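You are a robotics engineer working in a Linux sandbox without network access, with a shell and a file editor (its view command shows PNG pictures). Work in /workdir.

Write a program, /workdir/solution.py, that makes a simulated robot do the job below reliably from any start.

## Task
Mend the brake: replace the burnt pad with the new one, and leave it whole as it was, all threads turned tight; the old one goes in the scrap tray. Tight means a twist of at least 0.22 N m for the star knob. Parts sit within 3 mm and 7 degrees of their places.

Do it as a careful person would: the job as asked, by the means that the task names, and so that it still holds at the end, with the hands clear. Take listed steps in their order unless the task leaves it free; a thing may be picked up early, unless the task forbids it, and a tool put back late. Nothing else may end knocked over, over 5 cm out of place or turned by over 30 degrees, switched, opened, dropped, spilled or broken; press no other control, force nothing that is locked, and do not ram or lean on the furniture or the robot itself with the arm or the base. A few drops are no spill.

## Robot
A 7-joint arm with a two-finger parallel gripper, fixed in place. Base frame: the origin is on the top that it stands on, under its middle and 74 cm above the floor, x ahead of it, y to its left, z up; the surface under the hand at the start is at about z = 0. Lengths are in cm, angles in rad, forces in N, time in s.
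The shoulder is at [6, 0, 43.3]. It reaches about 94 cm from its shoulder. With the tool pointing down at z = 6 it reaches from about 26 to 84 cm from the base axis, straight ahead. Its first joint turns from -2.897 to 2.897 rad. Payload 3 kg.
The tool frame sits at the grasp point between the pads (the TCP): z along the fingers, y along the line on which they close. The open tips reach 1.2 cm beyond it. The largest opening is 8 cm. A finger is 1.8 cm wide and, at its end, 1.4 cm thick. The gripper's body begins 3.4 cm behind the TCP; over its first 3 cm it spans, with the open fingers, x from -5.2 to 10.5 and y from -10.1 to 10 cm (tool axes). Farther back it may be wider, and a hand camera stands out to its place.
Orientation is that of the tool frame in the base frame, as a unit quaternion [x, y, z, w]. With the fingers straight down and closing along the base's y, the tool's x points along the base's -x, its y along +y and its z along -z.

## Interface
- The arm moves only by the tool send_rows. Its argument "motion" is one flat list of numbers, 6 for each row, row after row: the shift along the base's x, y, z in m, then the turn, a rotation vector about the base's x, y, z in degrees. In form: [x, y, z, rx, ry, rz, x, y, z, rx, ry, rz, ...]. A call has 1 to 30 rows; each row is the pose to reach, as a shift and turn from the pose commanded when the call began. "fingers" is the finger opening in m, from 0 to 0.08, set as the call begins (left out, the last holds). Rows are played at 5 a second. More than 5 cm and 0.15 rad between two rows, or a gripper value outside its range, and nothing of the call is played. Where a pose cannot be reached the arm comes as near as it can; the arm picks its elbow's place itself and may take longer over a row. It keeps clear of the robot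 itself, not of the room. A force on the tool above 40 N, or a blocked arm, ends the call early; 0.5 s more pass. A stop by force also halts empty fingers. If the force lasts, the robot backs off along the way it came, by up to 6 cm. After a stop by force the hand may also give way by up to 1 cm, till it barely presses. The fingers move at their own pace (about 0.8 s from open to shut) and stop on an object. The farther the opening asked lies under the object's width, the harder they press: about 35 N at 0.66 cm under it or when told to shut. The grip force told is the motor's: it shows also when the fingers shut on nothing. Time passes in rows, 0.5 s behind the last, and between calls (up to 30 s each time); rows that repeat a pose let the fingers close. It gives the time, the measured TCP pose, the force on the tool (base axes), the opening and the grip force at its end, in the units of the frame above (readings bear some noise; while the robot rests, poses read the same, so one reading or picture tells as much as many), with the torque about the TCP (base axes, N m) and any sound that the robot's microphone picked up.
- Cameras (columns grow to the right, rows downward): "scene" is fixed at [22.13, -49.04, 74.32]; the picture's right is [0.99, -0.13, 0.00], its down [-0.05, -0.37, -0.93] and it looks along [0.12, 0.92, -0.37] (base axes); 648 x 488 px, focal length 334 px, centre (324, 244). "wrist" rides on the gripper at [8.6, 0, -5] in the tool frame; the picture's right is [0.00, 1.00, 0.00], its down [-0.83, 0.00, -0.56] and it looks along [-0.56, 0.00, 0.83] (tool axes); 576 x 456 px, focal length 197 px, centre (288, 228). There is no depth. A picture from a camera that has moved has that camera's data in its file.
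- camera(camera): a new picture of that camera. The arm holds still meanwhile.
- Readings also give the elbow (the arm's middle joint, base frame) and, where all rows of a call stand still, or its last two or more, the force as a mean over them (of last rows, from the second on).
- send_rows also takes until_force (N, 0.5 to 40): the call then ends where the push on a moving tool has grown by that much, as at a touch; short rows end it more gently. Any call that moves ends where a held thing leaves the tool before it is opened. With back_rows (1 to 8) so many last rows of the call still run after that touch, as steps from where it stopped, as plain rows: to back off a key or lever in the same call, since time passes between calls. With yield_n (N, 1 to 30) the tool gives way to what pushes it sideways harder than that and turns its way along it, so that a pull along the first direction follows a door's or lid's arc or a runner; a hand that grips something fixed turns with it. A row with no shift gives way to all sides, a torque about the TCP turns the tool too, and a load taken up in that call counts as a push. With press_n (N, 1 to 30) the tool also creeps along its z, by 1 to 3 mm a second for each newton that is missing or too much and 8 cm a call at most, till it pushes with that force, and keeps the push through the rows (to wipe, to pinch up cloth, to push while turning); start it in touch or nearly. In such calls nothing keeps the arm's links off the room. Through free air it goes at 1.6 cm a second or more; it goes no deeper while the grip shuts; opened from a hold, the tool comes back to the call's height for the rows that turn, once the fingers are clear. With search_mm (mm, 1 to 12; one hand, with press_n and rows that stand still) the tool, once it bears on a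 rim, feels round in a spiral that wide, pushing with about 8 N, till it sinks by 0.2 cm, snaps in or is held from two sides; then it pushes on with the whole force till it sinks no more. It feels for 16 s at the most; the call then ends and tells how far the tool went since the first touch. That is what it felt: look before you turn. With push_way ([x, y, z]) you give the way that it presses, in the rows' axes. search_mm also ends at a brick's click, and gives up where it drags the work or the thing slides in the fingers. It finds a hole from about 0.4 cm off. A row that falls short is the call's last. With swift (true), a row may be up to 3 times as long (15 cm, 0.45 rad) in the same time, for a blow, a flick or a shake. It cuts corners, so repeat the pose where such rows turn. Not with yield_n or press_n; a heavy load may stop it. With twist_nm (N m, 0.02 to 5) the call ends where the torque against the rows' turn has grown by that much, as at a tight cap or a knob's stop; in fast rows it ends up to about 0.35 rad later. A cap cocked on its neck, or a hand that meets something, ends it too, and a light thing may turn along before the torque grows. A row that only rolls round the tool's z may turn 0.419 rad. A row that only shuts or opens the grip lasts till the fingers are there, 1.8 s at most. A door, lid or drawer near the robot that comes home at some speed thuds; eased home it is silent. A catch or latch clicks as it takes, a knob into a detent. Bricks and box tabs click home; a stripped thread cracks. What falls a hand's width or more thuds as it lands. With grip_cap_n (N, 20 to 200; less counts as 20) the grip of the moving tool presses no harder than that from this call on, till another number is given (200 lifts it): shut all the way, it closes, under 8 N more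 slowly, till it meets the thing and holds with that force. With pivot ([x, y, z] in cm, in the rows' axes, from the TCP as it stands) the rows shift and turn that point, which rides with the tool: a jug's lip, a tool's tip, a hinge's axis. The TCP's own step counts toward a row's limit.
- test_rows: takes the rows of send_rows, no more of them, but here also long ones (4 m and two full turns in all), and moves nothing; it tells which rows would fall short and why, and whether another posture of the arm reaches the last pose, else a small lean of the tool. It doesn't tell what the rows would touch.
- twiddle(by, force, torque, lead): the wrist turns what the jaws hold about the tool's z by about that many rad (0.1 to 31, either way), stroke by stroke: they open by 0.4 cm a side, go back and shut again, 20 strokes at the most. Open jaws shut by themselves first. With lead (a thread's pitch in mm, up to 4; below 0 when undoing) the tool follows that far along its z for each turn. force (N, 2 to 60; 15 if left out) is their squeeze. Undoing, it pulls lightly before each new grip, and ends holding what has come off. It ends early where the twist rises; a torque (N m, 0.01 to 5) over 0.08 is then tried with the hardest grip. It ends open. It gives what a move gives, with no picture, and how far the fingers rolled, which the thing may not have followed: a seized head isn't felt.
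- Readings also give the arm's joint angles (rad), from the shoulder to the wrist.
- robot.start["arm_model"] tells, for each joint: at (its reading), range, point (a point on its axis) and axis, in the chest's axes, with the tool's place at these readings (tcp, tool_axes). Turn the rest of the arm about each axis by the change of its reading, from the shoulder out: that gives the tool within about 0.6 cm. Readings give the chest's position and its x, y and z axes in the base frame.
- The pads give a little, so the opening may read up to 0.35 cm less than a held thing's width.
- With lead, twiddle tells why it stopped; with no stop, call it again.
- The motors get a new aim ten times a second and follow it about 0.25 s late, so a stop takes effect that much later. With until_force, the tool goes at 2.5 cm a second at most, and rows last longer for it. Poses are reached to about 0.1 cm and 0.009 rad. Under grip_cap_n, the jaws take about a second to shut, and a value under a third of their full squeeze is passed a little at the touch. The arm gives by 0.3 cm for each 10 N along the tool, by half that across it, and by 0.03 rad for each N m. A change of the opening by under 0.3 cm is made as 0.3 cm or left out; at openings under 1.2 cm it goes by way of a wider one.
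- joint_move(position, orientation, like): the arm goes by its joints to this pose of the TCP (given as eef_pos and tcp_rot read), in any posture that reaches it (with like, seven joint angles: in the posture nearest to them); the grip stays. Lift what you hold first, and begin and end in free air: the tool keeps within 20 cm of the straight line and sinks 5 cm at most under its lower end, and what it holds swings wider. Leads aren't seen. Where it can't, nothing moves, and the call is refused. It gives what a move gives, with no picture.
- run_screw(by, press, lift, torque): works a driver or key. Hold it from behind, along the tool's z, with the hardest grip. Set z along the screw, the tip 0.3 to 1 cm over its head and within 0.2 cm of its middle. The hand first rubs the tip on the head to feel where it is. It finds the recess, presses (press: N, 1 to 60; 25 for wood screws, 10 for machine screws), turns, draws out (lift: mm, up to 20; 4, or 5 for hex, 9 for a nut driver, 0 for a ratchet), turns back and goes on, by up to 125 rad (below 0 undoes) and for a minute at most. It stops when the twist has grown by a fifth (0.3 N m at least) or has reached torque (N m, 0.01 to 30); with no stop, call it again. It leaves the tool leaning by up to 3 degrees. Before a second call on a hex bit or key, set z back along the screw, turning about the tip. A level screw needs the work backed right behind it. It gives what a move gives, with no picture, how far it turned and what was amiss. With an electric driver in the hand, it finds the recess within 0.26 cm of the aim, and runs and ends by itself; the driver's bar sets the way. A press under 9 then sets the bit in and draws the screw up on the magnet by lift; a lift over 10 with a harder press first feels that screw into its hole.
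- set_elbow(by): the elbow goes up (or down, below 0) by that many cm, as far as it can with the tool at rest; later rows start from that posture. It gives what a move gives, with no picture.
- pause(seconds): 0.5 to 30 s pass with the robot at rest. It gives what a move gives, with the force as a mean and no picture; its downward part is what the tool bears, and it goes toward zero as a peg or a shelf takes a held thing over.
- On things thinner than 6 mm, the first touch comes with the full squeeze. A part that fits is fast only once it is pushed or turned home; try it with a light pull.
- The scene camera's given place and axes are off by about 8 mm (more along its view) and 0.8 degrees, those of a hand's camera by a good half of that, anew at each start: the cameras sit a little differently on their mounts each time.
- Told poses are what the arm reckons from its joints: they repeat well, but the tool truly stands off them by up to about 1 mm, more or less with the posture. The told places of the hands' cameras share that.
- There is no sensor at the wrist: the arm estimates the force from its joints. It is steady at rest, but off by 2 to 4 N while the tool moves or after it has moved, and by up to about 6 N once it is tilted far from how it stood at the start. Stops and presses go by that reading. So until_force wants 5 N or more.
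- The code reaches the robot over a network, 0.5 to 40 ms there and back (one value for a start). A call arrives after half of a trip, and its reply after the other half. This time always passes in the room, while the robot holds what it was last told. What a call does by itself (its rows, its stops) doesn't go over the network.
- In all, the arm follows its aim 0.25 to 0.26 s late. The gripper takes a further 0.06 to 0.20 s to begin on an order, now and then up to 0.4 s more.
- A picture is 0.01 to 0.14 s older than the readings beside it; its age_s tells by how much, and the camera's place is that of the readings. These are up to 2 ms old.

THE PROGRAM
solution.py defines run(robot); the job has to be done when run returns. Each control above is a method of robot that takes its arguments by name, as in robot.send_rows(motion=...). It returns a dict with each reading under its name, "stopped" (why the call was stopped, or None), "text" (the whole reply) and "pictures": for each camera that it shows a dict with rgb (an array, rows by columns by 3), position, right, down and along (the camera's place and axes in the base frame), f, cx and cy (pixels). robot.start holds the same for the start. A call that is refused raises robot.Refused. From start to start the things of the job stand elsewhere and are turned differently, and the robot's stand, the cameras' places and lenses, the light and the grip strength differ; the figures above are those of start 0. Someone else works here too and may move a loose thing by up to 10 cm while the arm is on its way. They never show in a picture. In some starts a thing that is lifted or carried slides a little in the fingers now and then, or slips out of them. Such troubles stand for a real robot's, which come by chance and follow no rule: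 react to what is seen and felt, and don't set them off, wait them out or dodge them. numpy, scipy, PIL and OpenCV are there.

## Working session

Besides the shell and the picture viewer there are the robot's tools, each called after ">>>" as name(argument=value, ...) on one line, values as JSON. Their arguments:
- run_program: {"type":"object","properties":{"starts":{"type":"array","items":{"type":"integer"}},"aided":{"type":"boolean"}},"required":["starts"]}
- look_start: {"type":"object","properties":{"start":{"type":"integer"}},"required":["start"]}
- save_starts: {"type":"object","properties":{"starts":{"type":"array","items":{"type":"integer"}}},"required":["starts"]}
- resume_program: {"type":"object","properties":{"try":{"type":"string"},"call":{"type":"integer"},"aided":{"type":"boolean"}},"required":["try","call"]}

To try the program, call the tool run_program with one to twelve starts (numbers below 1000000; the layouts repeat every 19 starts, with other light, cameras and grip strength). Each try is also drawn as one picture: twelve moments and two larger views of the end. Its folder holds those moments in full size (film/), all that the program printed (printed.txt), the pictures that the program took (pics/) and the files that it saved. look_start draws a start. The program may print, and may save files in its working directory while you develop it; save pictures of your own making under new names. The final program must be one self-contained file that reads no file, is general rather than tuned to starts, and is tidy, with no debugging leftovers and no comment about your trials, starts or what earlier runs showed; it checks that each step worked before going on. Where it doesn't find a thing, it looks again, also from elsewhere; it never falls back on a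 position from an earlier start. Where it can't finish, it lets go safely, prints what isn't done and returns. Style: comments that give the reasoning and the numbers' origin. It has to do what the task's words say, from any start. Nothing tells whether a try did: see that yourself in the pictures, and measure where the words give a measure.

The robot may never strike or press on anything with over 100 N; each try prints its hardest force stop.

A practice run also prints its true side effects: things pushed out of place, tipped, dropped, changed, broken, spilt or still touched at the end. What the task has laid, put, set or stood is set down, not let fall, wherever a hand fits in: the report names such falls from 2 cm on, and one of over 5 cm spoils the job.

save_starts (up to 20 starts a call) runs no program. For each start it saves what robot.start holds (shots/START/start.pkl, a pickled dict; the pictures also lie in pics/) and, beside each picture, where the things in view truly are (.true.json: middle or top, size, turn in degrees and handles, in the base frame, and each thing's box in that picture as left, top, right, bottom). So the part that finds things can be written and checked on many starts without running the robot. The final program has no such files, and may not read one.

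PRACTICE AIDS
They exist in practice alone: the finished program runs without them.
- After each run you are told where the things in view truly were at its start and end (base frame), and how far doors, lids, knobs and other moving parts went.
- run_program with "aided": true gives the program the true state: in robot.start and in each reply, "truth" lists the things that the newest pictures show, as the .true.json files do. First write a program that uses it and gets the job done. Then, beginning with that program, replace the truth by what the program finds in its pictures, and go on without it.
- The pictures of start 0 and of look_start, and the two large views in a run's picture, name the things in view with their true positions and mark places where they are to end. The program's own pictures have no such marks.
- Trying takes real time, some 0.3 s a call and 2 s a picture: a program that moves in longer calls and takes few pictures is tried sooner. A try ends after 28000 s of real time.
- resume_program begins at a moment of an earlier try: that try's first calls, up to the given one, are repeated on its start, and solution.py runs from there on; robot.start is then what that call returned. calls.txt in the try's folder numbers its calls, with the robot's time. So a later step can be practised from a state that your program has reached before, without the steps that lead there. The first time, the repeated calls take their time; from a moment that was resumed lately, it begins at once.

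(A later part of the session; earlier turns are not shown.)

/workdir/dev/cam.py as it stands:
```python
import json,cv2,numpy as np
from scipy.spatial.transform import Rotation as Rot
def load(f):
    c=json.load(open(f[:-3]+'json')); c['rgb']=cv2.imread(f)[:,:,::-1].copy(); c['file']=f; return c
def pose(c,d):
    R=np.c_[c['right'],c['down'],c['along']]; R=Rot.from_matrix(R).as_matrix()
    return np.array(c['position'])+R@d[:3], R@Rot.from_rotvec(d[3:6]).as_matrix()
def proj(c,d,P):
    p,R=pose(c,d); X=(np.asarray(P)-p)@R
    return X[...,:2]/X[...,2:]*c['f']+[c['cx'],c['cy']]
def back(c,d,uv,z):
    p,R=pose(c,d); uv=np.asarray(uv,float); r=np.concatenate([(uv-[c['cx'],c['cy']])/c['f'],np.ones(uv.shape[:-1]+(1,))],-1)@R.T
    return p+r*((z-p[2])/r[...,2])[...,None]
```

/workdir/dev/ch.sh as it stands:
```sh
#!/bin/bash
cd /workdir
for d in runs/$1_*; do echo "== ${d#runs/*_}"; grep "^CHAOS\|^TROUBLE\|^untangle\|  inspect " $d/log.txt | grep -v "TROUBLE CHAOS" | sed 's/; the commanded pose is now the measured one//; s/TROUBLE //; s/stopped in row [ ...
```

>>> run_program(starts=[2087,2088,2089,2090,2091,2092,2093,2094,2095,2096], aided=true)

```text
start 2087: the program ran to its end; ended at 1259 s after 670 calls; force stops 0; side effects: none; picture: runs/067_start2087/film.png
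truly, at the start (base frame, cm): new pad middle [19.2, 68.4, 0.5], turned -7.0 degrees; brake hub middle [15.5, 55.0, 5.6], turned -90.0 degrees; star knob middle [15.5, 55.0, 12.6], turned -90.0 degrees; burnt pad middle [15.5, 55.0, 3.4], turned -90.0 degrees; scrap tray top [20.0, 28.0, 0.3], turned 90.0 degrees; scrap tray middle [20.0, 28.0, 1.5], turned -90.0 degrees
truly, at the end (base frame, cm): 
Not done: the burnt pad is not in the scrap tray; the new pad is not fitted; the hub is not fitted; the thrust ring is not fitted; the spring is not fitted; the star knob is not fitted

start 2088: the program ran to its end; ended at 1533 s after 827 calls; force stops 0; side effects: none; picture: runs/067_start2088/film.png
truly, at the start (base frame, cm): new pad middle [68.9, 33.1, 0.5], turned -164.0 degrees; brake hub middle [39.2, 24.4, 5.6], turned -135.0 degrees; brass thrust ring middle [39.2, 24.4, 7.7], turned -135.0 degrees; yellow spring middle [39.2, 24.4, 9.8], turned -135.0 degrees; star knob middle [39.2, 24.4, 12.6], turned -135.0 degrees; burnt pad middle [39.2, 24.4, 3.4], turned -135.0 degrees; scrap tray top [23.3, 2.1, 0.3], turned 45.0 degrees; leaflet middle [83.1, 14.7, 13.3], turned -126.0 degrees
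truly, at the end (base frame, cm): new pad middle [39.3, 24.4, 3.4], turned 134.0 degrees; brake hub middle [39.2, 24.4, 5.6], turned -135.0 degrees; brass thrust ring middle [39.3, 24.4, 7.7], turned 10.0 degrees; yellow spring middle [39.3, 24.4, 9.8], turned -43.0 degrees; star knob middle [39.2, 24.4, 12.6], turned -133.0 degrees; burnt pad middle [24.4, 2.1, 0.9], turned -46.0 degrees; scrap tray top [23.3, 2.1, 0.3], turned 45.0 degrees; scrap tray middle [23.3, 2.1, 1.5], turned -135.0 degrees
The brake is mended.

start 2089: the program ran to its end; ended at 971 s after 405 calls; force stops 0; side effects: none; picture: runs/067_start2089/film.png
truly, at the start (base frame, cm): new pad middle [27.3, 73.1, 0.5], turned -112.0 degrees; brake hub middle [15.5, 55.0, 5.6], turned -90.0 degrees; yellow spring middle [15.5, 55.0, 9.8], turned -90.0 degrees; star knob middle [15.5, 55.0, 12.6], turned -90.0 degrees; burnt pad middle [15.5, 55.0, 3.4], turned -90.0 degrees; scrap tray top [20.0, 28.0, 0.3], turned 90.0 degrees; scrap tray middle [20.0, 28.0, 1.5], turned -90.0 degrees
truly, at the end (base frame, cm): brake hub middle [15.5, 54.9, 5.6], turned -129.0 degrees; star knob middle [15.5, 55.0, 12.6], turned -144.0 degrees; burnt pad middle [20.8, 28.0, 0.9], turned 136.0 degrees; scrap tray top [20.0, 28.0, 0.3], turned 90.0 degrees; scrap tray middle [20.0, 28.0, 1.5], turned -90.0 degrees; leaflet middle [48.9, 78.8, 13.3], turned -84.0 degrees
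The brake is mended.

start 2090: the program ran to its end; ended at 1150 s after 502 calls; force stops 0; side effects: none; picture: runs/067_start2090/film.png
truly, at the start (base frame, cm): new pad middle [28.4, 62.7, 0.5], turned 165.0 degrees; brake hub middle [15.5, 55.0, 5.6], turned -90.0 degrees; brass thrust ring middle [15.5, 55.0, 7.7], turned -90.0 degrees; yellow spring middle [15.5, 55.0, 9.8], turned -90.0 degrees; star knob middle [15.5, 55.0, 12.6], turned -90.0 degrees; burnt pad middle [15.5, 55.0, 3.4], turned -90.0 degrees; scrap tray top [20.0, 28.0, 0.3], turned 90.0 degrees; scrap tray middle [20.0, 28.0, 1.5], turned -90.0 degrees
truly, at the end (base frame, cm): new pad middle [15.5, 55.0, 3.4], turned 180.0 degrees; brake hub middle [15.5, 55.0, 5.6], turned -145.0 degrees; brass thrust ring middle [15.5, 55.0, 7.7], turned -21.0 degrees; yellow spring middle [15.4, 55.1, 9.8], turned -89.0 degrees; star knob middle [15.5, 55.0, 12.6], turned -158.0 degrees; burnt pad middle [20.6, 28.1, 0.9], turned -150.0 degrees; scrap tray top [20.0, 28.0, 0.3], turned 90.0 degrees; scrap tray middle [20.0, 28.0, 1.5], turned -90.0 degrees
The brake is mended.

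start 2091: the program ran to its end; ended at 1002 s after 459 calls; force stops 0; side effects: none; picture: runs/067_start2091/film.png
truly, at the start (base frame, cm): new pad middle [33.8, 62.3, 0.5], turned 151.0 degrees; brake hub middle [20.5, 45.0, 5.6], turned -90.0 degrees; brass thrust ring middle [20.5, 45.0, 7.7], turned -90.0 degrees; yellow spring middle [20.5, 45.0, 9.8], turned -90.0 degrees; star knob middle [20.5, 45.0, 12.6], turned -90.0 degrees; burnt pad middle [20.5, 45.0, 3.4], turned -90.0 degrees; scrap tray top [25.0, 18.0, 0.3], turned 90.0 degrees
truly, at the end (base frame, cm): new pad middle [20.5, 45.0, 3.4], turned 90.0 degrees; brake hub middle [20.4, 45.0, 5.6], turned -89.0 degrees; brass thrust ring middle [20.4, 45.0, 7.7], turned -90.0 degrees; yellow spring middle [20.4, 45.0, 9.8], turned 156.0 degrees; star knob middle [20.5, 45.0, 12.6], turned -96.0 degrees; burnt pad middle [25.6, 18.1, 0.9], turned 158.0 degrees; scrap tray top [25.0, 18.0, 0.3], turned 90.0 degrees; scrap tray middle [25.0, 18.0, 1.5], turned -90.0 degrees; leaflet middle [52.3, 72.5, 13.3], turned -94.0 degrees
The brake is mended.

start 2092: the program ran to its end; ended at 915 s after 517 calls; force stops 0; side effects: none; picture: runs/067_start2092/film.png
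truly, at the start (base frame, cm): new pad middle [18.9, 65.8, 0.5], turned -72.0 degrees; brake hub middle [20.5, 50.0, 5.6], turned -90.0 degrees; brass thrust ring middle [20.5, 50.0, 7.7], turned -90.0 degrees; yellow spring middle [20.5, 50.0, 9.8], turned -90.0 degrees; star knob middle [20.5, 50.0, 12.6], turned -90.0 degrees; burnt pad middle [20.5, 50.0, 3.4], turned -90.0 degrees; scrap tray top [25.0, 23.0, 0.3], turned 90.0 degrees
truly, at the end (base frame, cm): new pad middle [20.4, 50.0, 3.5], turned -90.0 degrees; brake hub middle [20.4, 50.0, 5.6], turned -90.0 degrees; brass thrust ring middle [20.5, 50.0, 7.8], turned -90.0 degrees; yellow spring middle [27.1, 42.8, 1.1], turned -52.0 degrees; star knob middle [34.1, 40.0, 1.3], turned -61.0 degrees; burnt pad middle [25.0, 23.1, 0.9], turned 85.0 degrees; scrap tray top [25.0, 23.0, 0.3], turned 90.0 degrees
Not done: the spring is not fitted; the star knob is not fitted

start 2093: the program ran to its end; ended at 1045 s after 459 calls; force stops 0; side effects: none; picture: runs/067_start2093/film.png
truly, at the start (base frame, cm): new pad middle [27.9, 44.3, 0.5], turned 109.0 degrees; brake hub middle [10.5, 50.0, 5.6], turned -90.0 degrees; brass thrust ring middle [10.5, 50.0, 7.7], turned -90.0 degrees; yellow spring middle [10.5, 50.0, 9.8], turned -90.0 degrees; star knob middle [10.5, 50.0, 12.6], turned -90.0 degrees; burnt pad middle [10.5, 50.0, 3.4], turned -90.0 degrees; scrap tray top [15.0, 23.0, 0.3], turned 90.0 degrees; scrap tray middle [15.0, 23.0, 1.5], turned -90.0 degrees
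truly, at the end (base frame, cm): brake hub middle [10.5, 50.0, 5.6], turned -90.0 degrees; yellow spring middle [10.4, 50.0, 9.8], turned 0.0 degrees; star knob middle [10.5, 50.0, 12.6], turned 158.0 degrees; burnt pad middle [15.0, 25.9, 0.9], turned -129.0 degrees; scrap tray top [14.9, 23.1, 0.3], turned 90.0 degrees; leaflet middle [29.8, 85.1, 13.3], turned -91.0 degrees; scrap tray middle [14.9, 23.1, 1.5], turned -90.0 degrees
The brake is mended.

start 2094: the program ran to its end; ended at 1455 s after 700 calls; force stops 0; side effects: none; picture: runs/067_start2094/film.png
truly, at the start (base frame, cm): new pad middle [24.0, 73.7, 0.5], turned -172.0 degrees; brake hub middle [20.5, 55.0, 5.6], turned -90.0 degrees; brass thrust ring middle [20.5, 55.0, 7.7], turned -90.0 degrees; yellow spring middle [20.5, 55.0, 9.8], turned -90.0 degrees; star knob middle [20.5, 55.0, 12.6], turned -90.0 degrees; burnt pad middle [20.5, 55.0, 3.4], turned -90.0 degrees; scrap tray top [25.0, 28.0, 0.3], turned 90.0 degrees
truly, at the end (base frame, cm): brake hub middle [20.5, 54.9, 5.6], turned -15.0 degrees; yellow spring middle [20.5, 54.9, 9.8], turned 150.0 degrees; star knob middle [20.5, 55.0, 12.6], turned -156.0 degrees; burnt pad middle [24.9, 28.0, 0.9], turned 130.0 degrees; scrap tray top [25.0, 28.0, 0.3], turned 90.0 degrees; scrap tray middle [25.0, 28.0, 1.5], turned -90.0 degrees; leaflet middle [50.5, 83.8, 13.3], turned -79.0 degrees
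The brake is mended.

start 2095: the program ran to its end; ended at 1327 s after 649 calls; force stops 0; side effects: none; picture: runs/067_start2095/film.png
truly, at the start (base frame, cm): new pad middle [22.9, 65.1, 0.5], turned 147.0 degrees; brake hub middle [20.5, 50.0, 5.6], turned -90.0 degrees; brass thrust ring middle [20.5, 50.0, 7.7], turned -90.0 degrees; yellow spring middle [20.5, 50.0, 9.8], turned -90.0 degrees; star knob middle [20.5, 50.0, 12.6], turned -90.0 degrees; burnt pad middle [20.5, 50.0, 3.4], turned -90.0 degrees; scrap tray top [25.0, 23.0, 0.3], turned 90.0 degrees
truly, at the end (base frame, cm): new pad middle [20.5, 50.0, 3.4], turned 92.0 degrees; brake hub middle [20.5, 50.0, 5.6], turned -103.0 degrees; brass thrust ring middle [20.5, 50.0, 7.7], turned -126.0 degrees; yellow spring middle [20.5, 50.0, 9.8], turned -90.0 degrees; star knob middle [20.5, 50.0, 12.6], turned 83.0 degrees; burnt pad middle [25.0, 23.1, 0.9], turned 12.0 degrees; scrap tray top [25.0, 23.0, 0.3], turned 90.0 degrees; leaflet middle [54.1, 68.6, 13.3], turned -75.0 degrees; scrap tray middle [25.0, 23.0, 1.5], turned -90.0 degrees
The brake is mended.

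start 2096: the program ran to its end; ended at 1410 s after 743 calls; force stops 0; side effects: none; picture: runs/067_start2096/film.png
truly, at the start (base frame, cm): new pad middle [27.1, -46.0, 0.5], turned -83.0 degrees; brake hub middle [31.5, -39.2, 5.6], turned 135.0 degrees; brass thrust ring middle [31.5, -39.2, 7.7], turned 135.0 degrees; yellow spring middle [31.5, -39.2, 9.8], turned 135.0 degrees; star knob middle [31.5, -39.2, 12.6], turned 135.0 degrees; burnt pad middle [31.5, -39.2, 3.4], turned 135.0 degrees; scrap tray top [9.2, -23.3, 0.3], turned -45.0 degrees; scrap tray middle [9.2, -23.3, 1.5], turned 135.0 degrees
truly, at the end (base frame, cm): new pad middle [31.5, -39.2, 3.4], turned -134.0 degrees; brake hub middle [31.5, -39.2, 5.6], turned 135.0 degrees; brass thrust ring middle [31.5, -39.2, 7.7], turned 138.0 degrees; yellow spring middle [31.6, -39.2, 9.8], turned 161.0 degrees; star knob middle [31.5, -39.2, 12.6], turned 81.0 degrees; burnt pad middle [8.8, -23.9, 0.9], turned -85.0 degrees; scrap tray top [9.2, -23.3, 0.3], turned -45.0 degrees; scrap tray middle [9.2, -23.3, 1.5], turned 135.0 degrees; leaflet middle [17.4, -75.0, 13.3], turned 137.0 degrees
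The brake is mended.
```

```bash
cd /workdir; dev/ch.sh 067; grep -v "pic$" runs/067_start2087/log.txt | tail -70 | cut -c1-200
```

```text
start2087: topple burnt pad;    inspect [41.04 41.28  0.4 ] y0.0 t0.0; drop burnt pad z10;    inspect none; NONE [-2.5, 58.3, 2.9] y-85.0 t90;    inspect none; t90/90; drop burnt pad z7; t0/180; the burnt pad does not reach the tray's floor 0.87; untangle; drop burnt pad z44; t0/180; the burnt pad does not reach the tray's floor 0.86; the burnt pad does not reach the tray's floor 0.88; untangle; the burnt pad does not reach the tray's floor 0.90; the burnt pad does not reach the tray's floor 0.92; the burnt pad does not reach the tray's floor 0.84; untangle; the burnt pad does not reach the tray's floor 0.87; the burnt pad does not reach the tray's floor 0.91; the burnt pad does not reach the tray's floor 0.83; untangle;
start2088: SLIP; t180/180; drop spring z17; t0/90; topple ring; t90/90; drop hub z18; t0/0; topple burnt pad; t90/90; t0/0; SLIP; t0/0; SLIP; t0/180; drop new pad z15; t0/0; t116/0; t0/0; the hand met something on its way to the ring 1.00; t0/0; the spring is not where it was 0.00; t90/90; t0/180; t90/90;
start2089: SLIP; t0/0; drop burnt pad z17; t0/0; drop burnt pad z9; t0/0;
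start2090: topple ring; t90/90; drop hub z18; t0/0; drop burnt pad z17; t0/0; drop new pad z21; t0/0; t0/180;
start2091: SLIP; t0/0; drop spring z17; t0/0; SLIP; t0/0; drop hub z10; t0/0; SLIP; t90/90;
start2092: SLIP; t90/90; drop hub z16; t0/0; nostance; t90/90; nostance; t90/90; nostance; untangle; t90/90; nostance; t90/90; nostance; t90/90; nostance; untangle; t90/90; nostance; t90/90; nostance; t90/90; nostance; untangle; t90/90; nostance; t90/90; nostance; t90/90; nostance; untangle;
start2093: SLIP; t0/0; SLIP; t0/0; drop hub z10; t0/0; SLIP; t0/0;
start2094: nostance; topple ring; t0/180; topple hub; SLIP; t180/180; topple burnt pad; t90/90; t0/0; the burnt pad is not where it was 0.02; t0/0; SLIP; t0/0; the hub is not where it was 0.42; t180/180; t111/111; t0/0; SLIP; t0/0;
start2095: topple ring; t90/90; topple hub; NONE [6.6, 39.5, 2.4] y-119.0 t111; nostance; NONE [6.6, 39.5, 2.4] y-119.0 t111; nostance; NONE [6.6, 39.5, 2.4] y-119.0 t111; the hub was not found 0.06; t111/111; t0/0;
start2096: drop spring z17; the spring was not found 0.93; NONE [27.6, -36.5, 2.8] y132.0 t0; the spring was not found 0.90; untangle; NONE [27.6, -36.5, 2.8] y132.0 t0; the spring was not found 0.67; t0/0; SLIP; t0/0; drop burnt pad z12; t0/0; SLIP; t0/0; drop hub z18; t0/0;
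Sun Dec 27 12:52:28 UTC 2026
TROUBLE the burnt pad does not reach the tray's floor (last support 0.87)
recover
   #588 pause t1120 [20.39, 28.11, 5.4] F [0.7, 0.6, -1.7] w 5.71 29.8   
park
   #591 set_elbow t1123 [20.3, 28.14, 15.94] F [0.6, 0.6, -0.9] w 5.71 29.6   [0.7  0.11 0.35 2.83 0.74 0.44 0.5 ]
   choose [ 1.45 56.93  1.59] tw-104 yaw-9 p20 cost 1.81 (best 1.81) via z16
   refit_hold burnt pad [ 1.64 57.02  6.51] y-131.3 t1.2 in-tool [-0.65  0.11  1.4 ] lp 19.3 s0.89 TRUE [1.5, 56.9, 6.5] y-52.0 t179
   #597 send_rows t1134 [1.44, 56.9, 2.06] F [-0.9, 0.5, -0.3] w 5.71 29.8   
   #598 send_rows t1136 [1.39, 56.96, 1.57] F [-0.5, 0.9, 0.0] w 5.71 29.6  stopped in row 6: the force on the tool changed by as much as was aske 
   lower -0.02
   #599 send_rows t1137 [1.39, 56.96, 1.56] F [-0.5, 1.3, -0.4] w 7.2 0.0   
   confirm burnt pad [ 1.62 57.01  0.4 ] y-131.3 t0.0 s0.87 TRUE [1.5, 56.9, 0.5] y-52.0 t180
scrap
pick burnt pad
   #602 set_elbow t1146 [1.36, 56.93, 6.55] F [-0.3, 1.9, 0.5] w 7.2 0.1   [1.47 0.77 0.17 2.03 0.7  0.37 1.09]
   #603 test (row 22: joint 5, 6 at its end (1 is at the shoulder); short by 0.2 cm and 0.611 rad; anoth
   #604 test (row 22: joint 5, 6 at its end (1 is at the shoulder); short by 0.1 cm and 0.681 rad; anoth
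   #605 test (row 20: joint 5, 6 at its end (1 is at the shoulder); short by 0.1 cm and 0.75 rad; anothe
   #606 test (row 20: the arm would meet the robot's body; short by 0.0 cm and 1.588 rad; another postur
   choose [ 1.44 57.03  1.56] tw-99 yaw-5 p20 cost 0.46 (best 0.34) via z7
   #608 send_rows t1147 [1.38, 56.93, 6.54] F [-0.1, 1.9, 0.3] w 7.7 0.1   
   confirm burnt pad [ 1.61 57.03  0.4 ] y-131.3 t0.0 s0.87 TRUE [1.5, 56.9, 0.5] y-52.0 t180
   #613 send_rows t1151 [1.39, 57.05, 2.05] F [-0.1, 0.0, -1.0] w 7.7 0.0   
   #614 send_rows t1153 [1.5, 57.06, 1.51] F [-0.4, 0.2, -1.8] w 7.7 0.0   
   lower -0.05
   confirm burnt pad [ 1.6  57.04  0.4 ] y-131.3 t0.0 s0.76 TRUE [1.5, 56.9, 0.5] y-52.0 t180
   #616 send_rows t1155 [1.49, 57.06, 1.51] F [-0.3, 0.2, -1.7] w 5.71 30.0   [1.45 0.91 0.17 1.93 0.65 0.36 1.02]
   choose [20.49 28.08  1.83] tw-52 yaw11 p20 cost 4.46 (best 4.46) via z13
   refit_hold burnt pad [20.57 28.15  9.74] y-115.1 t0.5 in-tool [-0.6  0.1  1.4] lp 20.2 s0.64 TRUE [20.4, 28.0, 9.7] y-36.0 t180
   #624 send_rows t1170 [20.43, 28.17, 5.27] F [-1.5, 1.3, -0.3] w 5.71 30.5  stopped in row 3: the force on the tool changed by as much as was aske 
   lower 3.43
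TROUBLE the burnt pad does not reach the tray's floor (last support 0.91)
recover
   #625 pause t1172 [20.45, 28.17, 5.28] F [-1.6, 1.3, -0.3] w 5.71 30.3   
park
   choose [29.41 54.92  1.54] tw-56 yaw11 p20 cost 2.19 (best 2.19) via z16
   refit_hold burnt pad [29.59 55.11  6.51] y-115.6 t0.7 in-tool [-0.59  0.1   1.37] lp 20.0 s0.82 TRUE [29.5, 55.0, 6.6] y-36.0 t178
   #632 send_rows t1184 [29.31, 54.91, 1.95] F [-0.9, 1.8, -2.2] w 5.71 29.9   
   #633 send_rows t1186 [29.42, 54.99, 1.5] F [-0.1, 1.1, -0.5] w 5.71 30.3  stopped in row 7: the force on the tool changed by as much as was aske 
   lower -0.01
   #634 send_rows t1187 [29.39, 54.88, 1.46] F [0.0, 0.9, -0.8] w 7.2 0.0   
   confirm burnt pad [29.54 55.07  0.4 ] y-115.8 t0.0 s0.94 TRUE [29.4, 55.0, 0.5] y-37.0 t180
scrap
pick burnt pad
   choose [29.65 54.93  1.56] tw64 yaw130 p20 cost 0.00 (best 0.00) via z7
   #638 send_rows t1196 [29.35, 54.91, 6.51] F [1.0, -0.8, -1.7] w 7.7 0.0   
   confirm burnt pad [29.34 55.07  0.4 ] y-115.8 t0.0 s0.80 TRUE [29.4, 55.0, 0.5] y-37.0 t180
   #644 send_rows t1206 [29.46, 54.94, 2.02] F [1.0, 0.9, -3.2] w 7.7 0.0   
   #645 send_rows t1208 [29.48, 54.99, 1.6] F [0.2, 0.9, -2.8] w 7.7 0.1   
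   lower 0.04
   confirm burnt pad [29.34 55.02  0.4 ] y-115.8 t0.0 s0.63 TRUE [29.4, 55.0, 0.5] y-37.0 t180
   #647 send_rows t1210 [29.49, 54.97, 1.6] F [0.1, 0.6, -2.9] w 5.65 30.1   [ 1.18  0.98  0.04  1.7  -0.53  0.71 -0.63]
   choose [19.68 28.16  1.91] tw-73 yaw-9 p20 cost 4.39 (best 4.39) via z11
   refit_hold burnt pad [19.83 28.2   9.72] y104.9 t0.6 in-tool [-0.64  0.09  1.46] lp 20.0 s0.60 TRUE [19.7, 28.1, 9.7] y-176.0 t179
   #655 send_rows t1225 [19.66, 28.14, 5.38] F [2.3, 0.4, 0.2] w 5.63 29.7  stopped in row 3: the force on the tool changed by as much as was aske 
   lower 3.48
TROUBLE the burnt pad does not reach the tray's floor (last support 0.83)
recover
   #656 pause t1227 [19.65, 28.15, 5.38] F [2.2, 0.5, 0.4] w 5.63 29.3   
untangle
   #659 joint_move t1231 [26.19, 35.09, 44.08] F [3.8, 0.2, -2.5] w 5.63 29.3   [ 0.85 -0.7   0.23  2.87  0.78  0.46  0.49]
   #660 joint_move t1233 [23.51, 35.94, 43.98] F [-1.3, 0.1, -2.0] w 5.63 29.3   [ 1.09 -0.46  0.03  2.52  0.01  1.08 -0.01]
withdraw
   choose [ 2.38 59.77  1.6 ] tw-30 yaw64 p20 cost 2.04 (best 2.04) via z44
   #665 send_rows t1246 [2.4, 59.82, 4.57] F [-0.5, 0.0, -2.9] w 5.65 30.0   
   #666 send_rows t1250 [2.44, 59.81, 2.78] F [-1.9, -0.7, -2.7] w 5.65 29.5   
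   #667 send_rows t1253 [2.32, 59.82, 1.59] F [-2.2, 0.0, -2.3] w 5.65 30.0  stopped in row 14: the force on the tool changed by as much as was ask 
   lower -0.01
   #668 send_rows t1255 [2.32, 59.81, 1.59] F [-2.3, 0.3, -3.3] w 7.15 0.0   
END cpu 123
```

```bash
cd /workdir; grep -n "lower 3\|lower [1-9]\|^CHAOS\|choose \[\(19\|20\)" runs/067_start2087/log.txt | cut -c1-160; ls runs/067_start2087/pics | tail -12; ls runs/067_start2087/film; cat dev/t.py | head -60
```

```text
5:   choose [20.19 53.75 40.42] tw-85 yaw-10 p30 cost 0.00 (best 0.00) via z44
151:CHAOS topple burnt pad
181:   choose [20.74 27.96  1.91] tw-52 yaw10 p20 cost 2.24 (best 2.24) via z11
182:CHAOS drop burnt pad [23.7  30.62 10.95]
192:   choose [20.01 33.56 31.09] tw54 yaw121 p34 cost 0.34 (best 0.34) via z31
234:   choose [20.01 33.56 31.09] tw54 yaw121 p34 cost 0.34 (best 0.34) via z31
267:CHAOS drop burnt pad [-1.18 53.82  7.74]
298:   choose [20.71 27.96  1.9 ] tw-52 yaw10 p20 cost 2.26 (best 2.26) via z11
302:   lower 3.47
311:CHAOS drop burnt pad [ 5.14 52.92 44.  ]
344:   choose [19.65 28.17  1.9 ] tw-73 yaw-9 p20 cost 2.31 (best 2.31) via z15
348:   lower 3.47
374:   choose [20.48 28.1   1.85] tw-52 yaw11 p20 cost 3.04 (best 3.04) via z15
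378:   lower 3.43
409:   choose [20.41 28.17  1.84] tw-72 yaw-9 p20 cost 3.10 (best 3.10) via z15
413:   lower 3.48
443:   choose [20.47 28.1   1.85] tw-52 yaw11 p20 cost 3.71 (best 3.71) via z11
447:   lower 3.42
473:   choose [19.69 28.66  1.83] tw-33 yaw31 p20 cost 3.82 (best 3.82) via z15
477:   lower 3.48
507:   choose [20.34 28.19  1.86] tw-72 yaw-9 p20 cost 3.78 (best 3.78) via z11
511:   lower 3.49
543:   choose [20.49 28.08  1.83] tw-52 yaw11 p20 cost 4.46 (best 4.46) via z13
547:   lower 3.43
573:   choose [19.68 28.16  1.91] tw-73 yaw-9 p20 cost 4.39 (best 4.39) via z11
577:   lower 3.48
661_wrist.json
661_wrist.png
670_wrist.json
670_wrist.png
675_wrist.json
675_wrist.png
681_wrist.json
681_wrist.png
685_wrist.json
685_wrist.png
693_wrist.json
693_wrist.png
00_0s.png
01_31s.png
02_49s.png
03_250s.png
04_314s.png
05_396s.png
06_463s.png
07_577s.png
08_715s.png
09_888s.png
10_1038s.png
11_1259s.png
import sys,glob,json,pickle,time,os
sys.path.insert(0,'/workdir/dev')
exec(''.join(open(f).read() for f in sorted(glob.glob('/workdir/dev/src/*.py'))))
from cam import load
np.set_printoptions(precision=2,suppress=True,linewidth=160)
_s=pickle.load(open('/workdir/shots/0/start.pkl','rb'))
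MOUNT=np.linalg.inv(frame(_s['eef_pos'],Rotation.from_quat(_s['tcp_rot']).as_matrix()))@camera_pose(_s['pictures']['wrist'])
def V(f,opening=8,err=np.zeros(6)):
    c=load(f); v=View(c,camera_pose(c)@np.linalg.inv(MOUNT),opening,err,colour_cast(load(os.path.dirname(f)+'/000_wrist.png')['rgb'])); v.hand=camera_pose(c)@np.linalg.inv(MOUNT); v.file=f; return v
def truth(s):
    T={}
    for n in ('wrist','scene'):
        for t in json.load(open(f'/workdir/shots/{s}/pics/000_{n}.true.json'))['things']:
            if 'centre' in t:T[t['name']]=t
    return T
def draw(v,items,scale=2,crop=None):
    im=v.rgb[:,:,::-1].astype('u1').copy(); im=(255*(im/255.)**0.7).astype('u1')
    e=cv2.morphologyEx(np.uint8(v.clear),cv2.MORPH_GRADIENT,np.ones((2,2)))>0; im[e]=(255,0,255)
    im=cv2.resize(im,None,fx=scale,fy=scale,interpolation=cv2.INTER_CUBIC)
    for sh,po in items:
        P,n=v._outline(sh,po)
        for u in v.project(apply(po,P)): cv2.circle(im,tuple(np.int32(((u+.5)*scale-.5)*16)),14,(0,255,0),-1,shift=4)
    if crop: im=im[int(crop[1]*scale):int(crop[3]*scale),int(crop[0]*scale):int(crop[2]*scale)]
    return np.ascontiguousarray(im)
def grid(L,cols,out):
    while len(L)%cols: L.append(L[0]*0)
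    cv2.imwrite(out,np.vstack([np.hstack(L[i:i+cols]) for i in range(0,len(L),cols)]))
import re
def runpics(d):
    log=open(d+'/log.txt').read()
    ns=[int(x) for x in re.findall(r'#(\d+) pic',log)]; fs=sorted(glob.glob(d+'/pics/*wrist.png'),key=lambda f:int(os.path.basename(f).split('_')[0]))[1:]
    m=re.search(r'survey \[([^\]]*)\]',log); err=np.array(m.group(1).split(),float)/[1,1,1,57,57,57] if m else np.zeros(6)
    return dict(zip(ns,fs)),err
SH={s.name:s for s in (KNOB,SPRING,RING,HUB,OLD_PAD,NEW_PAD,PLATE,TRAY)}
def fits(d,by=None,shape=None):
    P,_=runpics(d)
    for f in pickle.load(open(d+'/fits.pkl','rb')):
        if (by is None or f['by'] in by) and (shape is None or f['shape'] in shape):
            f['V']=lambda f=f:[V(P[n],o,e) for n,o,e in f['views']]; f['sh']=SH[f['shape']]; f['n']=f['views'][-1][0]; yield f
def crop(v,sh,po,half=50,scale=5,mask=False):
    c=v.project(apply(po,sh.middle)); c=np.int32(np.clip(c,half,[576-half,456-half]))
    box=(c[0]-half,c[1]-half,c[0]+half,c[1]+half); a=draw(v,[(sh,po)],scale,box)
    if not mask: return a
    r=v.rgb; v.rgb=np.dstack([v.colours[sh.colour]*200.]*3); b=draw(v,[(sh,po)],scale,box); v.rgb=r; return np.vstack([a,b])
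```

View /workdir/runs/067_start2087/film.png

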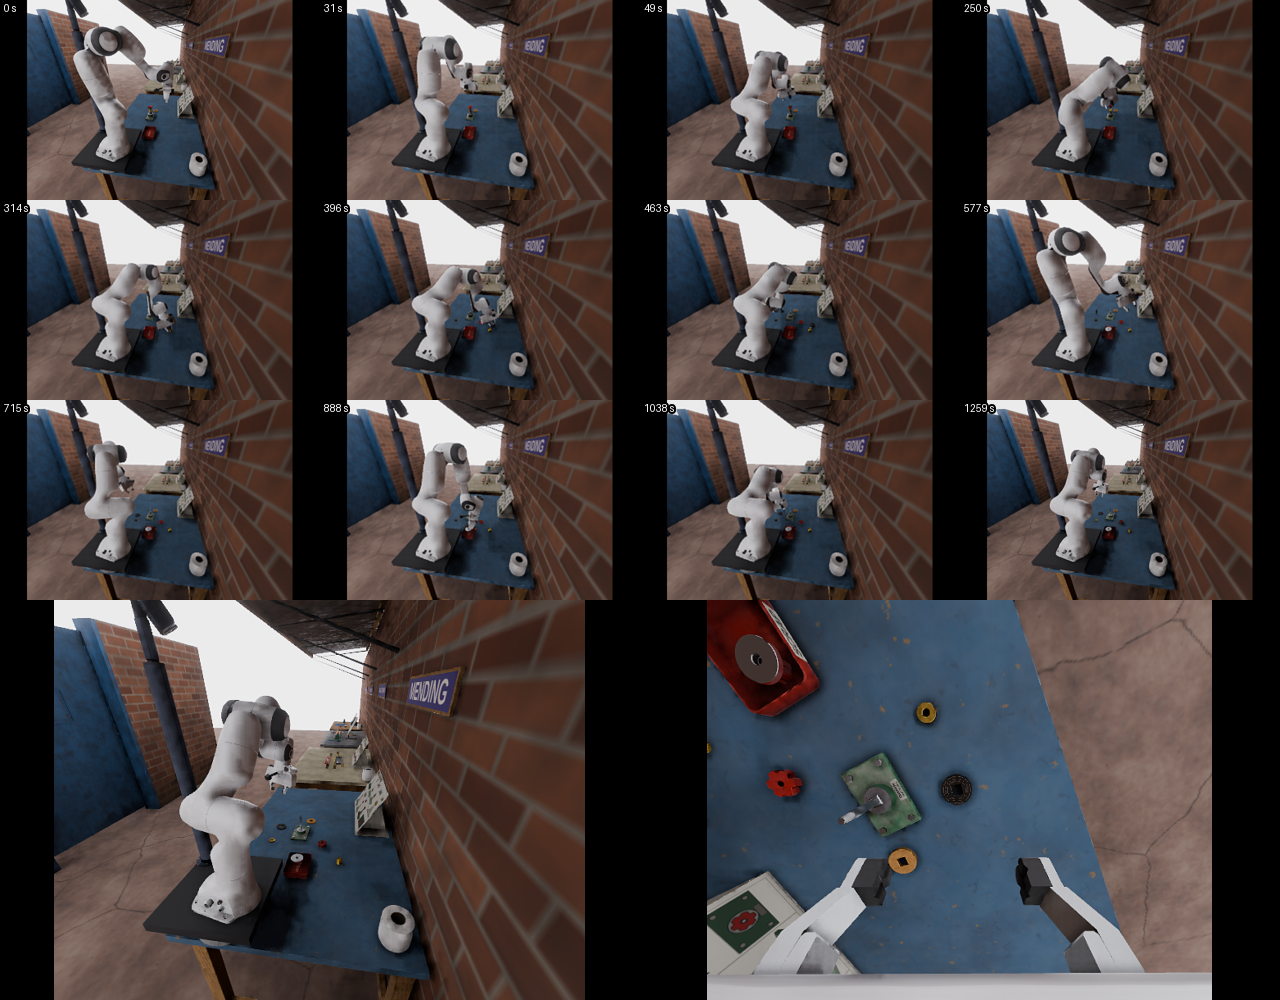

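```bash
cd /workdir; sed -n 95,262p runs/067_start2087/log.txt | grep -v "pic$" | grep -v "send_rows" | cut -c1-170
```

```text
   refit_plate [15.45 55.03 -0.  ] y90.0 t0.0 s0.96
   lower -0.05
park
   choose [40.83 41.61  2.53] tw80 yaw130 p48 cost 2.27 (best 2.27) via z18
   refit_hold hub [41.02 41.3   7.58] y90.0 t0.7 in-tool [-1.78  0.08  2.01] lp 47.7 s0.35 TRUE [41.1, 41.3, 7.7] y-90.0 t0
   lower -0.15
   confirm hub [40.96 41.34  1.7 ] y90.1 t0.0 s0.90 TRUE [41.0, 41.3, 1.7] y-90.0 t0
slide_off burnt pad
   choose [15.26 55.25  4.59] tw50 yaw130 p48 cost 0.00 (best 0.00) via z16
   refit_plate [15.47 55.03 -0.  ] y90.1 t0.0 s0.98
   lower 0.02
park
   choose [-1.09 57.65  1.59] tw-57 yaw40 p48 cost 2.38 (best 2.38) via z17
   refit_hold burnt pad [-1.29 57.48  6.47] y0.4 t0.2 in-tool [-0.92  0.1   1.28] lp 47.9 s0.84 TRUE [-1.4, 57.4, 6.5] y-180.0 t0
   lower 0.00
   confirm burnt pad [-1.42 57.67  0.4 ] y-0.1 t0.0 s0.94 TRUE [-1.5, 57.5, 0.5] y180.0 t0
pick burnt pad
   choose [-1.55 57.77  1.58] tw48 yaw145 p-24 cost 0.29 (best 0.29) via z11
   confirm burnt pad [-1.6  57.56  0.4 ] y-0.1 t0.0 s0.59 TRUE [-1.5, 57.5, 0.5] y180.0 t0
   lower 0.02
   #170 set_elbow t465 [-1.71, 57.61, 6.56] F [0.4, 1.6, -2.4] w 5.69 29.9   [ 1.31  0.83  0.42  2.08  0.79  0.06 -1.76]
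   choose [-3.26 57.34  2.81] tw86 yaw-175 p60 cost 90.28 (best 90.28) via z30
CHAOS topple burnt pad
   lower 0.02
retrieve burnt pad
search burnt pad
   choose [-5.95 58.06 31.09] tw71 yaw173 p34 cost 0.00 (best 0.00) via z31
inspect burnt pad
   choose [37.32 41.71 11.09] tw120 yaw173 p34 cost 0.00 (best 0.00) via z31
   #190 set_elbow t502 [37.38, 41.75, 11.19] F [0.3, -1.2, -3.6] w 7.97 0.0   [ 1.28  0.59 -0.31  2.24 -1.35  0.38 -0.68]
   choose [36.55 34.81 11.21] tw124 yaw173 p34 cost 0.00 (best 0.00) via z11
   inspect [41.04 41.28  0.4 ] y0.0 t0.0
scrap
pick burnt pad
   #195 set_elbow t511 [36.47, 34.75, 11.16] F [-0.9, -0.4, -4.9] w 7.97 0.0   [ 1.11  0.49 -0.2   2.39 -1.65  0.42 -0.48]
   choose [41.16 41.14  1.56] tw81 yaw130 p20 cost 0.94 (best 0.94) via z11
   confirm burnt pad [40.93 41.36  0.4 ] y0.0 t0.0 s0.74
   lower 0.06
   confirm burnt pad [40.86 41.42  0.4 ] y0.0 t0.0 s0.52
   choose [20.74 27.96  1.91] tw-52 yaw10 p20 cost 2.24 (best 2.24) via z11
CHAOS drop burnt pad [23.7  30.62 10.95]
TROUBLE CHAOS: the held thing left the tool (last support 0.52)
recover
   #213 pause t538 [21.7, 28.99, 10.86] F [-2.1, -2.0, -1.4] w 0.0 23.5   
retrieve burnt pad
search burnt pad
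   choose [20.01 33.56 31.09] tw54 yaw121 p34 cost 0.34 (best 0.34) via z31
inspect burnt pad
   #223 set_elbow t551 [20.02, 33.64, 31.05] F [-0.7, -1.0, -4.3] w 7.96 0.1   [ 0.94 -0.12  0.42  2.52 -0.38  1.2  -0.54]
   choose [16.77 34.21 11.09] tw49 yaw121 p34 cost 0.01 (best 0.01) via z31
   #228 set_elbow t555 [16.73, 34.19, 11.18] F [-2.9, 0.2, -3.9] w 7.96 0.0   [ 1.03  0.46  0.32  2.46 -0.73  0.86 -0.1 ]
   choose [22.82 37.8  11.16] tw55 yaw121 p34 cost 0.00 (best 0.00) via z11
   inspect none
inspect burnt pad
   #233 set_elbow t558 [22.85, 37.84, 11.09] F [-3.2, 1.1, -4.0] w 7.96 0.1   [ 0.99  0.53  0.27  2.31 -0.75  0.91 -0.21]
   choose [53.84  6.69 11.09] tw128 yaw136 p34 cost 10.34 (best 10.34) via z21
   choose [48.83 11.62 11.11] tw121 yaw136 p34 cost 1.10 (best 1.10) via z21
   inspect none
   choose [ 5.45 37.24 31.09] tw69 yaw159 p34 cost 0.19 (best 0.19) via z31
inspect burnt pad
   #248 set_elbow t583 [5.51, 37.2, 31.06] F [-0.9, -0.8, -3.4] w 7.96 0.0   [ 1.2  -0.17  0.6   2.58 -0.45  1.09 -0.72]
   choose [36.23 -6.5  11.09] tw96 yaw84 p34 cost 15.61 (best 15.61) via z31
   #254 set_elbow t594 [36.21, -6.53, 11.07] F [-6.6, -0.8, -3.8] w 7.96 0.0   [ 0.21  0.33 -0.26  2.74 -1.36  0.52 -0.18]
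   choose [36.97  0.45 11.1 ] tw84 yaw84 p34 cost 2.34 (best 2.34) via z23
   inspect none
inspect burnt pad
   choose [11.62 59.15 11.09] tw-0 yaw84 p34 cost 0.17 (best 0.17) via z17
   #265 set_elbow t613 [11.64, 59.09, 11.14] F [-2.2, 1.8, -3.7] w 7.96 0.1   [ 1.33  0.98  0.19  1.39 -0.15  1.39  0.09]
   choose [ 4.72 59.79 11.14] tw-7 yaw84 p34 cost 0.00 (best 0.00) via z15
   inspect none TRUE [-2.5, 58.3, 2.9] y-85.0 t90
inspect burnt pad
   choose [14.97 68.49 11.09] tw62 yaw144 p34 cost 1.05 (best 1.05) via z11
   choose [10.93 62.76 11.07] tw59 yaw144 p34 cost 0.00 (best 0.00) via z11
   inspect none TRUE [-2.5, 58.3, 2.9] y-85.0 t90
   choose [32.38 26.29 31.09] tw69 yaw113 p34 cost 0.19 (best 0.19) via z31
   choose [20.01 33.56 31.09] tw54 yaw121 p34 cost 0.34 (best 0.34) via z31
   choose [25.36 44.3  31.09] tw70 yaw136 p34 cost 0.00 (best 0.00) via z31
inspect burnt pad
   choose [22.61 30.41 11.09] tw75 yaw137 p34 cost 0.26 (best 0.26) via z31
   choose [27.47 35.46 11.1 ] tw78 yaw137 p34 cost 0.00 (best 0.00) via z11
   inspect none
   choose [-7.12 42.66 31.09] tw70 yaw177 p34 cost 0.00 (best 0.00) via z31
inspect burnt pad
   #304 set_elbow t654 [-7.1, 42.61, 31.05] F [-0.5, -0.1, -2.8] w 7.96 0.0   [ 1.46  0.06  0.59  2.34 -0.59  1.16 -0.68]
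   choose [-2.51 62.57 11.09] tw-11 yaw87 p34 cost 1.58 (best 1.58) via z31
   #310 set_elbow t662 [-2.48, 62.52, 11.11] F [-2.7, 0.8, -2.2] w 7.96 0.1   [ 1.51  1.12  0.26  1.14 -0.13  1.5   0.24]
   choose [ 4.58 62.12 11.13] tw-5 yaw87 p34 cost 0.00 (best 0.00) via z11
   inspect [-2.44 58.39  2.85] y5.8 t90.0 TRUE [-2.5, 58.3, 2.9] y-85.0 t90
scrap
pick burnt pad
   choose [-2.58 58.38  2.85] tw87 yaw-174 p-28 cost 1.80 (best 1.80) via z11
   confirm burnt pad [-2.59 58.24  2.85] y9.5 t90.0 s0.56 TRUE [-2.5, 58.3, 2.9] y-85.0 t90
   lower 0.05
```

```bash
cd /workdir; grep -v "pic$" runs/067_start2092/log.txt | grep -v "send_rows" | awk '/drop hub/{p=1} p' | grep -n "" | sed -n '60,135p' | cut -c1-190; grep -n -m3 -A12 "left the tool" runs/067_start2092/log.txt | head -40 | cut -c1-150
```

```text
60:recover
61:   #349 pause t714 [22.1, 34.55, 11.08] F [0.7, 0.0, 0.6] w 7.96 0.0   
62:untangle
63:   #353 joint_move t718 [24.07, 35.87, 44.02] F [-1.8, -2.2, 0.9] w 7.96 0.1   [ 1.08 -0.7   0.13  2.9  -1.61  0.53 -0.47]
64:   #354 joint_move t722 [22.97, 36.24, 44.04] F [1.9, -1.3, 0.2] w 7.96 0.2   [ 1.12 -0.46  0.01  2.51  0.01  1.09 -0.01]
65:retrieve spring
66:search spring
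67:   choose [22.54 44.52 31.1 ] tw70 yaw140 p34 cost 0.00 (best 0.00) via z44
68:inspect spring
69:   choose [21.58 41.48 11.1 ] tw115 yaw-175 p34 cost 1.07 (best 1.07) via z31
70:   choose [22.16 34.49 11.04] tw120 yaw-175 p34 cost 0.27 (best 0.27) via z13
71:   inspect [27.07 42.74  1.16] y38.1 t90.0 TRUE [27.1, 42.8, 1.1] y-52.0 t90
72:pick spring
73:TROUBLE there is no clear stance within reach (last support 0.81)
74:recover
75:   #369 pause t740 [22.04, 34.53, 11.04] F [0.8, -1.6, 0.7] w 7.96 0.0   
76:retrieve spring
77:search spring
78:   choose [22.54 44.54 31.1 ] tw70 yaw140 p34 cost 0.00 (best 0.00) via z31
79:inspect spring
80:   choose [21.46 41.47 11.1 ] tw115 yaw-175 p34 cost 1.06 (best 1.06) via z31
81:   choose [20.92 48.4  11.11] tw112 yaw-175 p34 cost 0.27 (best 0.27) via z17
82:   inspect [27.07 42.76  1.16] y37.4 t90.0 TRUE [27.1, 42.8, 1.1] y-52.0 t90
83:pick spring
84:TROUBLE there is no clear stance within reach (last support 0.52)
85:recover
86:   #386 pause t759 [20.83, 48.45, 11.05] F [0.3, -0.9, 2.7] w 7.96 0.0   
87:retrieve spring
88:search spring
89:   choose [22.52 44.58 31.1 ] tw70 yaw140 p34 cost 0.00 (best 0.00) via z31
90:inspect spring
91:   choose [21.65 41.55 11.1 ] tw115 yaw-175 p34 cost 1.10 (best 1.10) via z31
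92:   choose [22.2  34.57 11.09] tw120 yaw-175 p34 cost 0.26 (best 0.26) via z13
93:   inspect [27.07 42.74  1.16] y37.8 t90.0 TRUE [27.1, 42.8, 1.1] y-52.0 t90
94:pick spring
95:TROUBLE there is no clear stance within reach (last support 0.83)
96:recover
97:   #403 pause t778 [22.12, 34.56, 11.05] F [-0.2, -2.2, 1.1] w 7.96 0.2   
98:untangle
99:   #407 joint_move t783 [22.86, 36.23, 44.03] F [-0.5, -1.9, 1.4] w 7.96 0.0   [ 1.16 -0.71  0.04  2.9  -1.6   0.5  -0.47]
100:   #408 joint_move t786 [22.91, 36.26, 44.04] F [0.2, -0.5, 0.7] w 7.96 0.0   [ 1.16 -0.46 -0.02  2.52 -0.01  1.09  0.  ]
101:retrieve spring
102:search spring
103:   choose [22.54 44.55 31.1 ] tw70 yaw140 p34 cost 0.00 (best 0.00) via z44
104:inspect spring
105:   choose [21.56 41.51 11.1 ] tw115 yaw-176 p34 cost 1.08 (best 1.08) via z31
106:   choose [21.09 48.47 11.18] tw112 yaw-176 p34 cost 0.23 (best 0.23) via z17
107:   inspect [27.06 42.78  1.16] y36.5 t90.0 TRUE [27.1, 42.8, 1.1] y-52.0 t90
108:pick spring
109:TROUBLE there is no clear stance within reach (last support 0.61)
110:recover
111:   #423 pause t805 [20.93, 48.5, 11.13] F [0.0, -0.9, 1.9] w 7.96 0.1   
112:retrieve spring
113:search spring
114:   choose [22.5  44.62 31.1 ] tw70 yaw140 p34 cost 0.00 (best 0.00) via z31
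115:inspect spring
116:   choose [21.52 41.55 11.1 ] tw115 yaw-175 p34 cost 1.10 (best 1.10) via z31
117:   choose [20.88 48.53 11.15] tw112 yaw-175 p34 cost 0.21 (best 0.21) via z17
118:   inspect [27.07 42.78  1.16] y36.4 t90.0 TRUE [27.1, 42.8, 1.1] y-52.0 t90
119:pick spring
120:TROUBLE there is no clear stance within reach (last support 0.56)
121:recover
122:   #440 pause t824 [20.81, 48.57, 11.09] F [-0.6, -1.3, 1.9] w 7.96 0.0   
123:retrieve spring
124:search spring
125:   choose [22.51 44.62 31.1 ] tw70 yaw140 p34 cost 0.00 (best 0.00) via z31
126:inspect spring
127:   choose [21.58 41.42 11.1 ] tw116 yaw-175 p34 cost 1.03 (best 1.03) via z31
128:   choose [22.12 34.51 11.07] tw120 yaw-175 p34 cost 0.27 (best 0.27) via z13
129:   inspect [27.13 42.76  1.16] y38.5 t90.0 TRUE [27.1, 42.8, 1.1] y-52.0 t90
130:pick spring
131:TROUBLE there is no clear stance within reach (last support 0.82)
132:recover
133:   #457 pause t843 [22.05, 34.47, 11.04] F [-0.1, -0.8, 1.9] w 7.96 0.1   
134:untangle
135:   #461 joint_move t848 [23.47, 36.04, 44.05] F [-1.9, -2.0, 0.9] w 7.96 0.0   [ 1.11 -0.71  0.09  2.9  -1.62  0.51 -0.46]
57:   #76 send_rows t302 [31.74, 42.95, 17.9] F [1.6, 0.1, 1.5] w 0.0 28.0  stopped in row 10: the held thing left the tool; the commanded pose is 
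58:TROUBLE stopped in row 10: the held thing left the tool; the commanded pose is now the measured one (last support 0.94)
59-recover
60-   #77 pause t304 [31.72, 42.97, 17.92] F [1.7, 0.2, 1.6] w 0.0 27.9   
61-   #78 send_rows t306 [31.72, 42.97, 17.91] F [1.6, 0.2, 1.5] w 8.0 0.2   
62-retrieve spring
63-search spring
64-   #81 send_rows t308 [31.72, 42.97, 17.91] F [1.6, 0.2, 1.6] w 8.0 0.1   
65-   choose [28.91 45.89 31.1 ] tw70 yaw134 p34 cost 0.00 (best 0.00) via z31
66-   #85 pic
67-inspect spring
68-   choose [24.91 45.93 11.1 ] tw36 yaw104 p34 cost 1.55 (best 1.55) via z31
69-   #89 pic
70-   choose [18.11 44.24 11.14] tw29 yaw104 p34 cost 1.08 (best 1.08) via z15
--
213:TROUBLE CHAOS: the held thing left the tool (last support 0.70)
214-recover
215-   #238 pause t559 [7.87, 55.7, 16.91] F [2.5, -0.1, 1.1] w 0.0 25.4   
216-   #239 send_rows t561 [7.87, 55.7, 16.9] F [2.5, -0.1, 1.1] w 8.0 0.2   
217-retrieve hub
218-search hub
219-   #242 send_rows t563 [7.9, 55.69, 16.89] F [1.1, 0.9, 1.3] w 8.0 0.1   
220-   choose [ 3.85 56.53 31.1 ] tw71 yaw163 p34 cost 0.00 (best 0.00) via z31
221-   #247 pic
222-inspect hub
223-   #248 set_elbow t570 [3.91, 56.56, 31.1] F [1.0, -0.5, 1.5] w 8.0 0.1   [ 1.46  0.37  0.33  1.91 -0.66  1.28 -0.73]
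224-   choose [ 6.05 58.41 11.1 ] tw-2 yaw88 p34 cost 1.31 (best 1.31) via z31
225-   #253 pic
```

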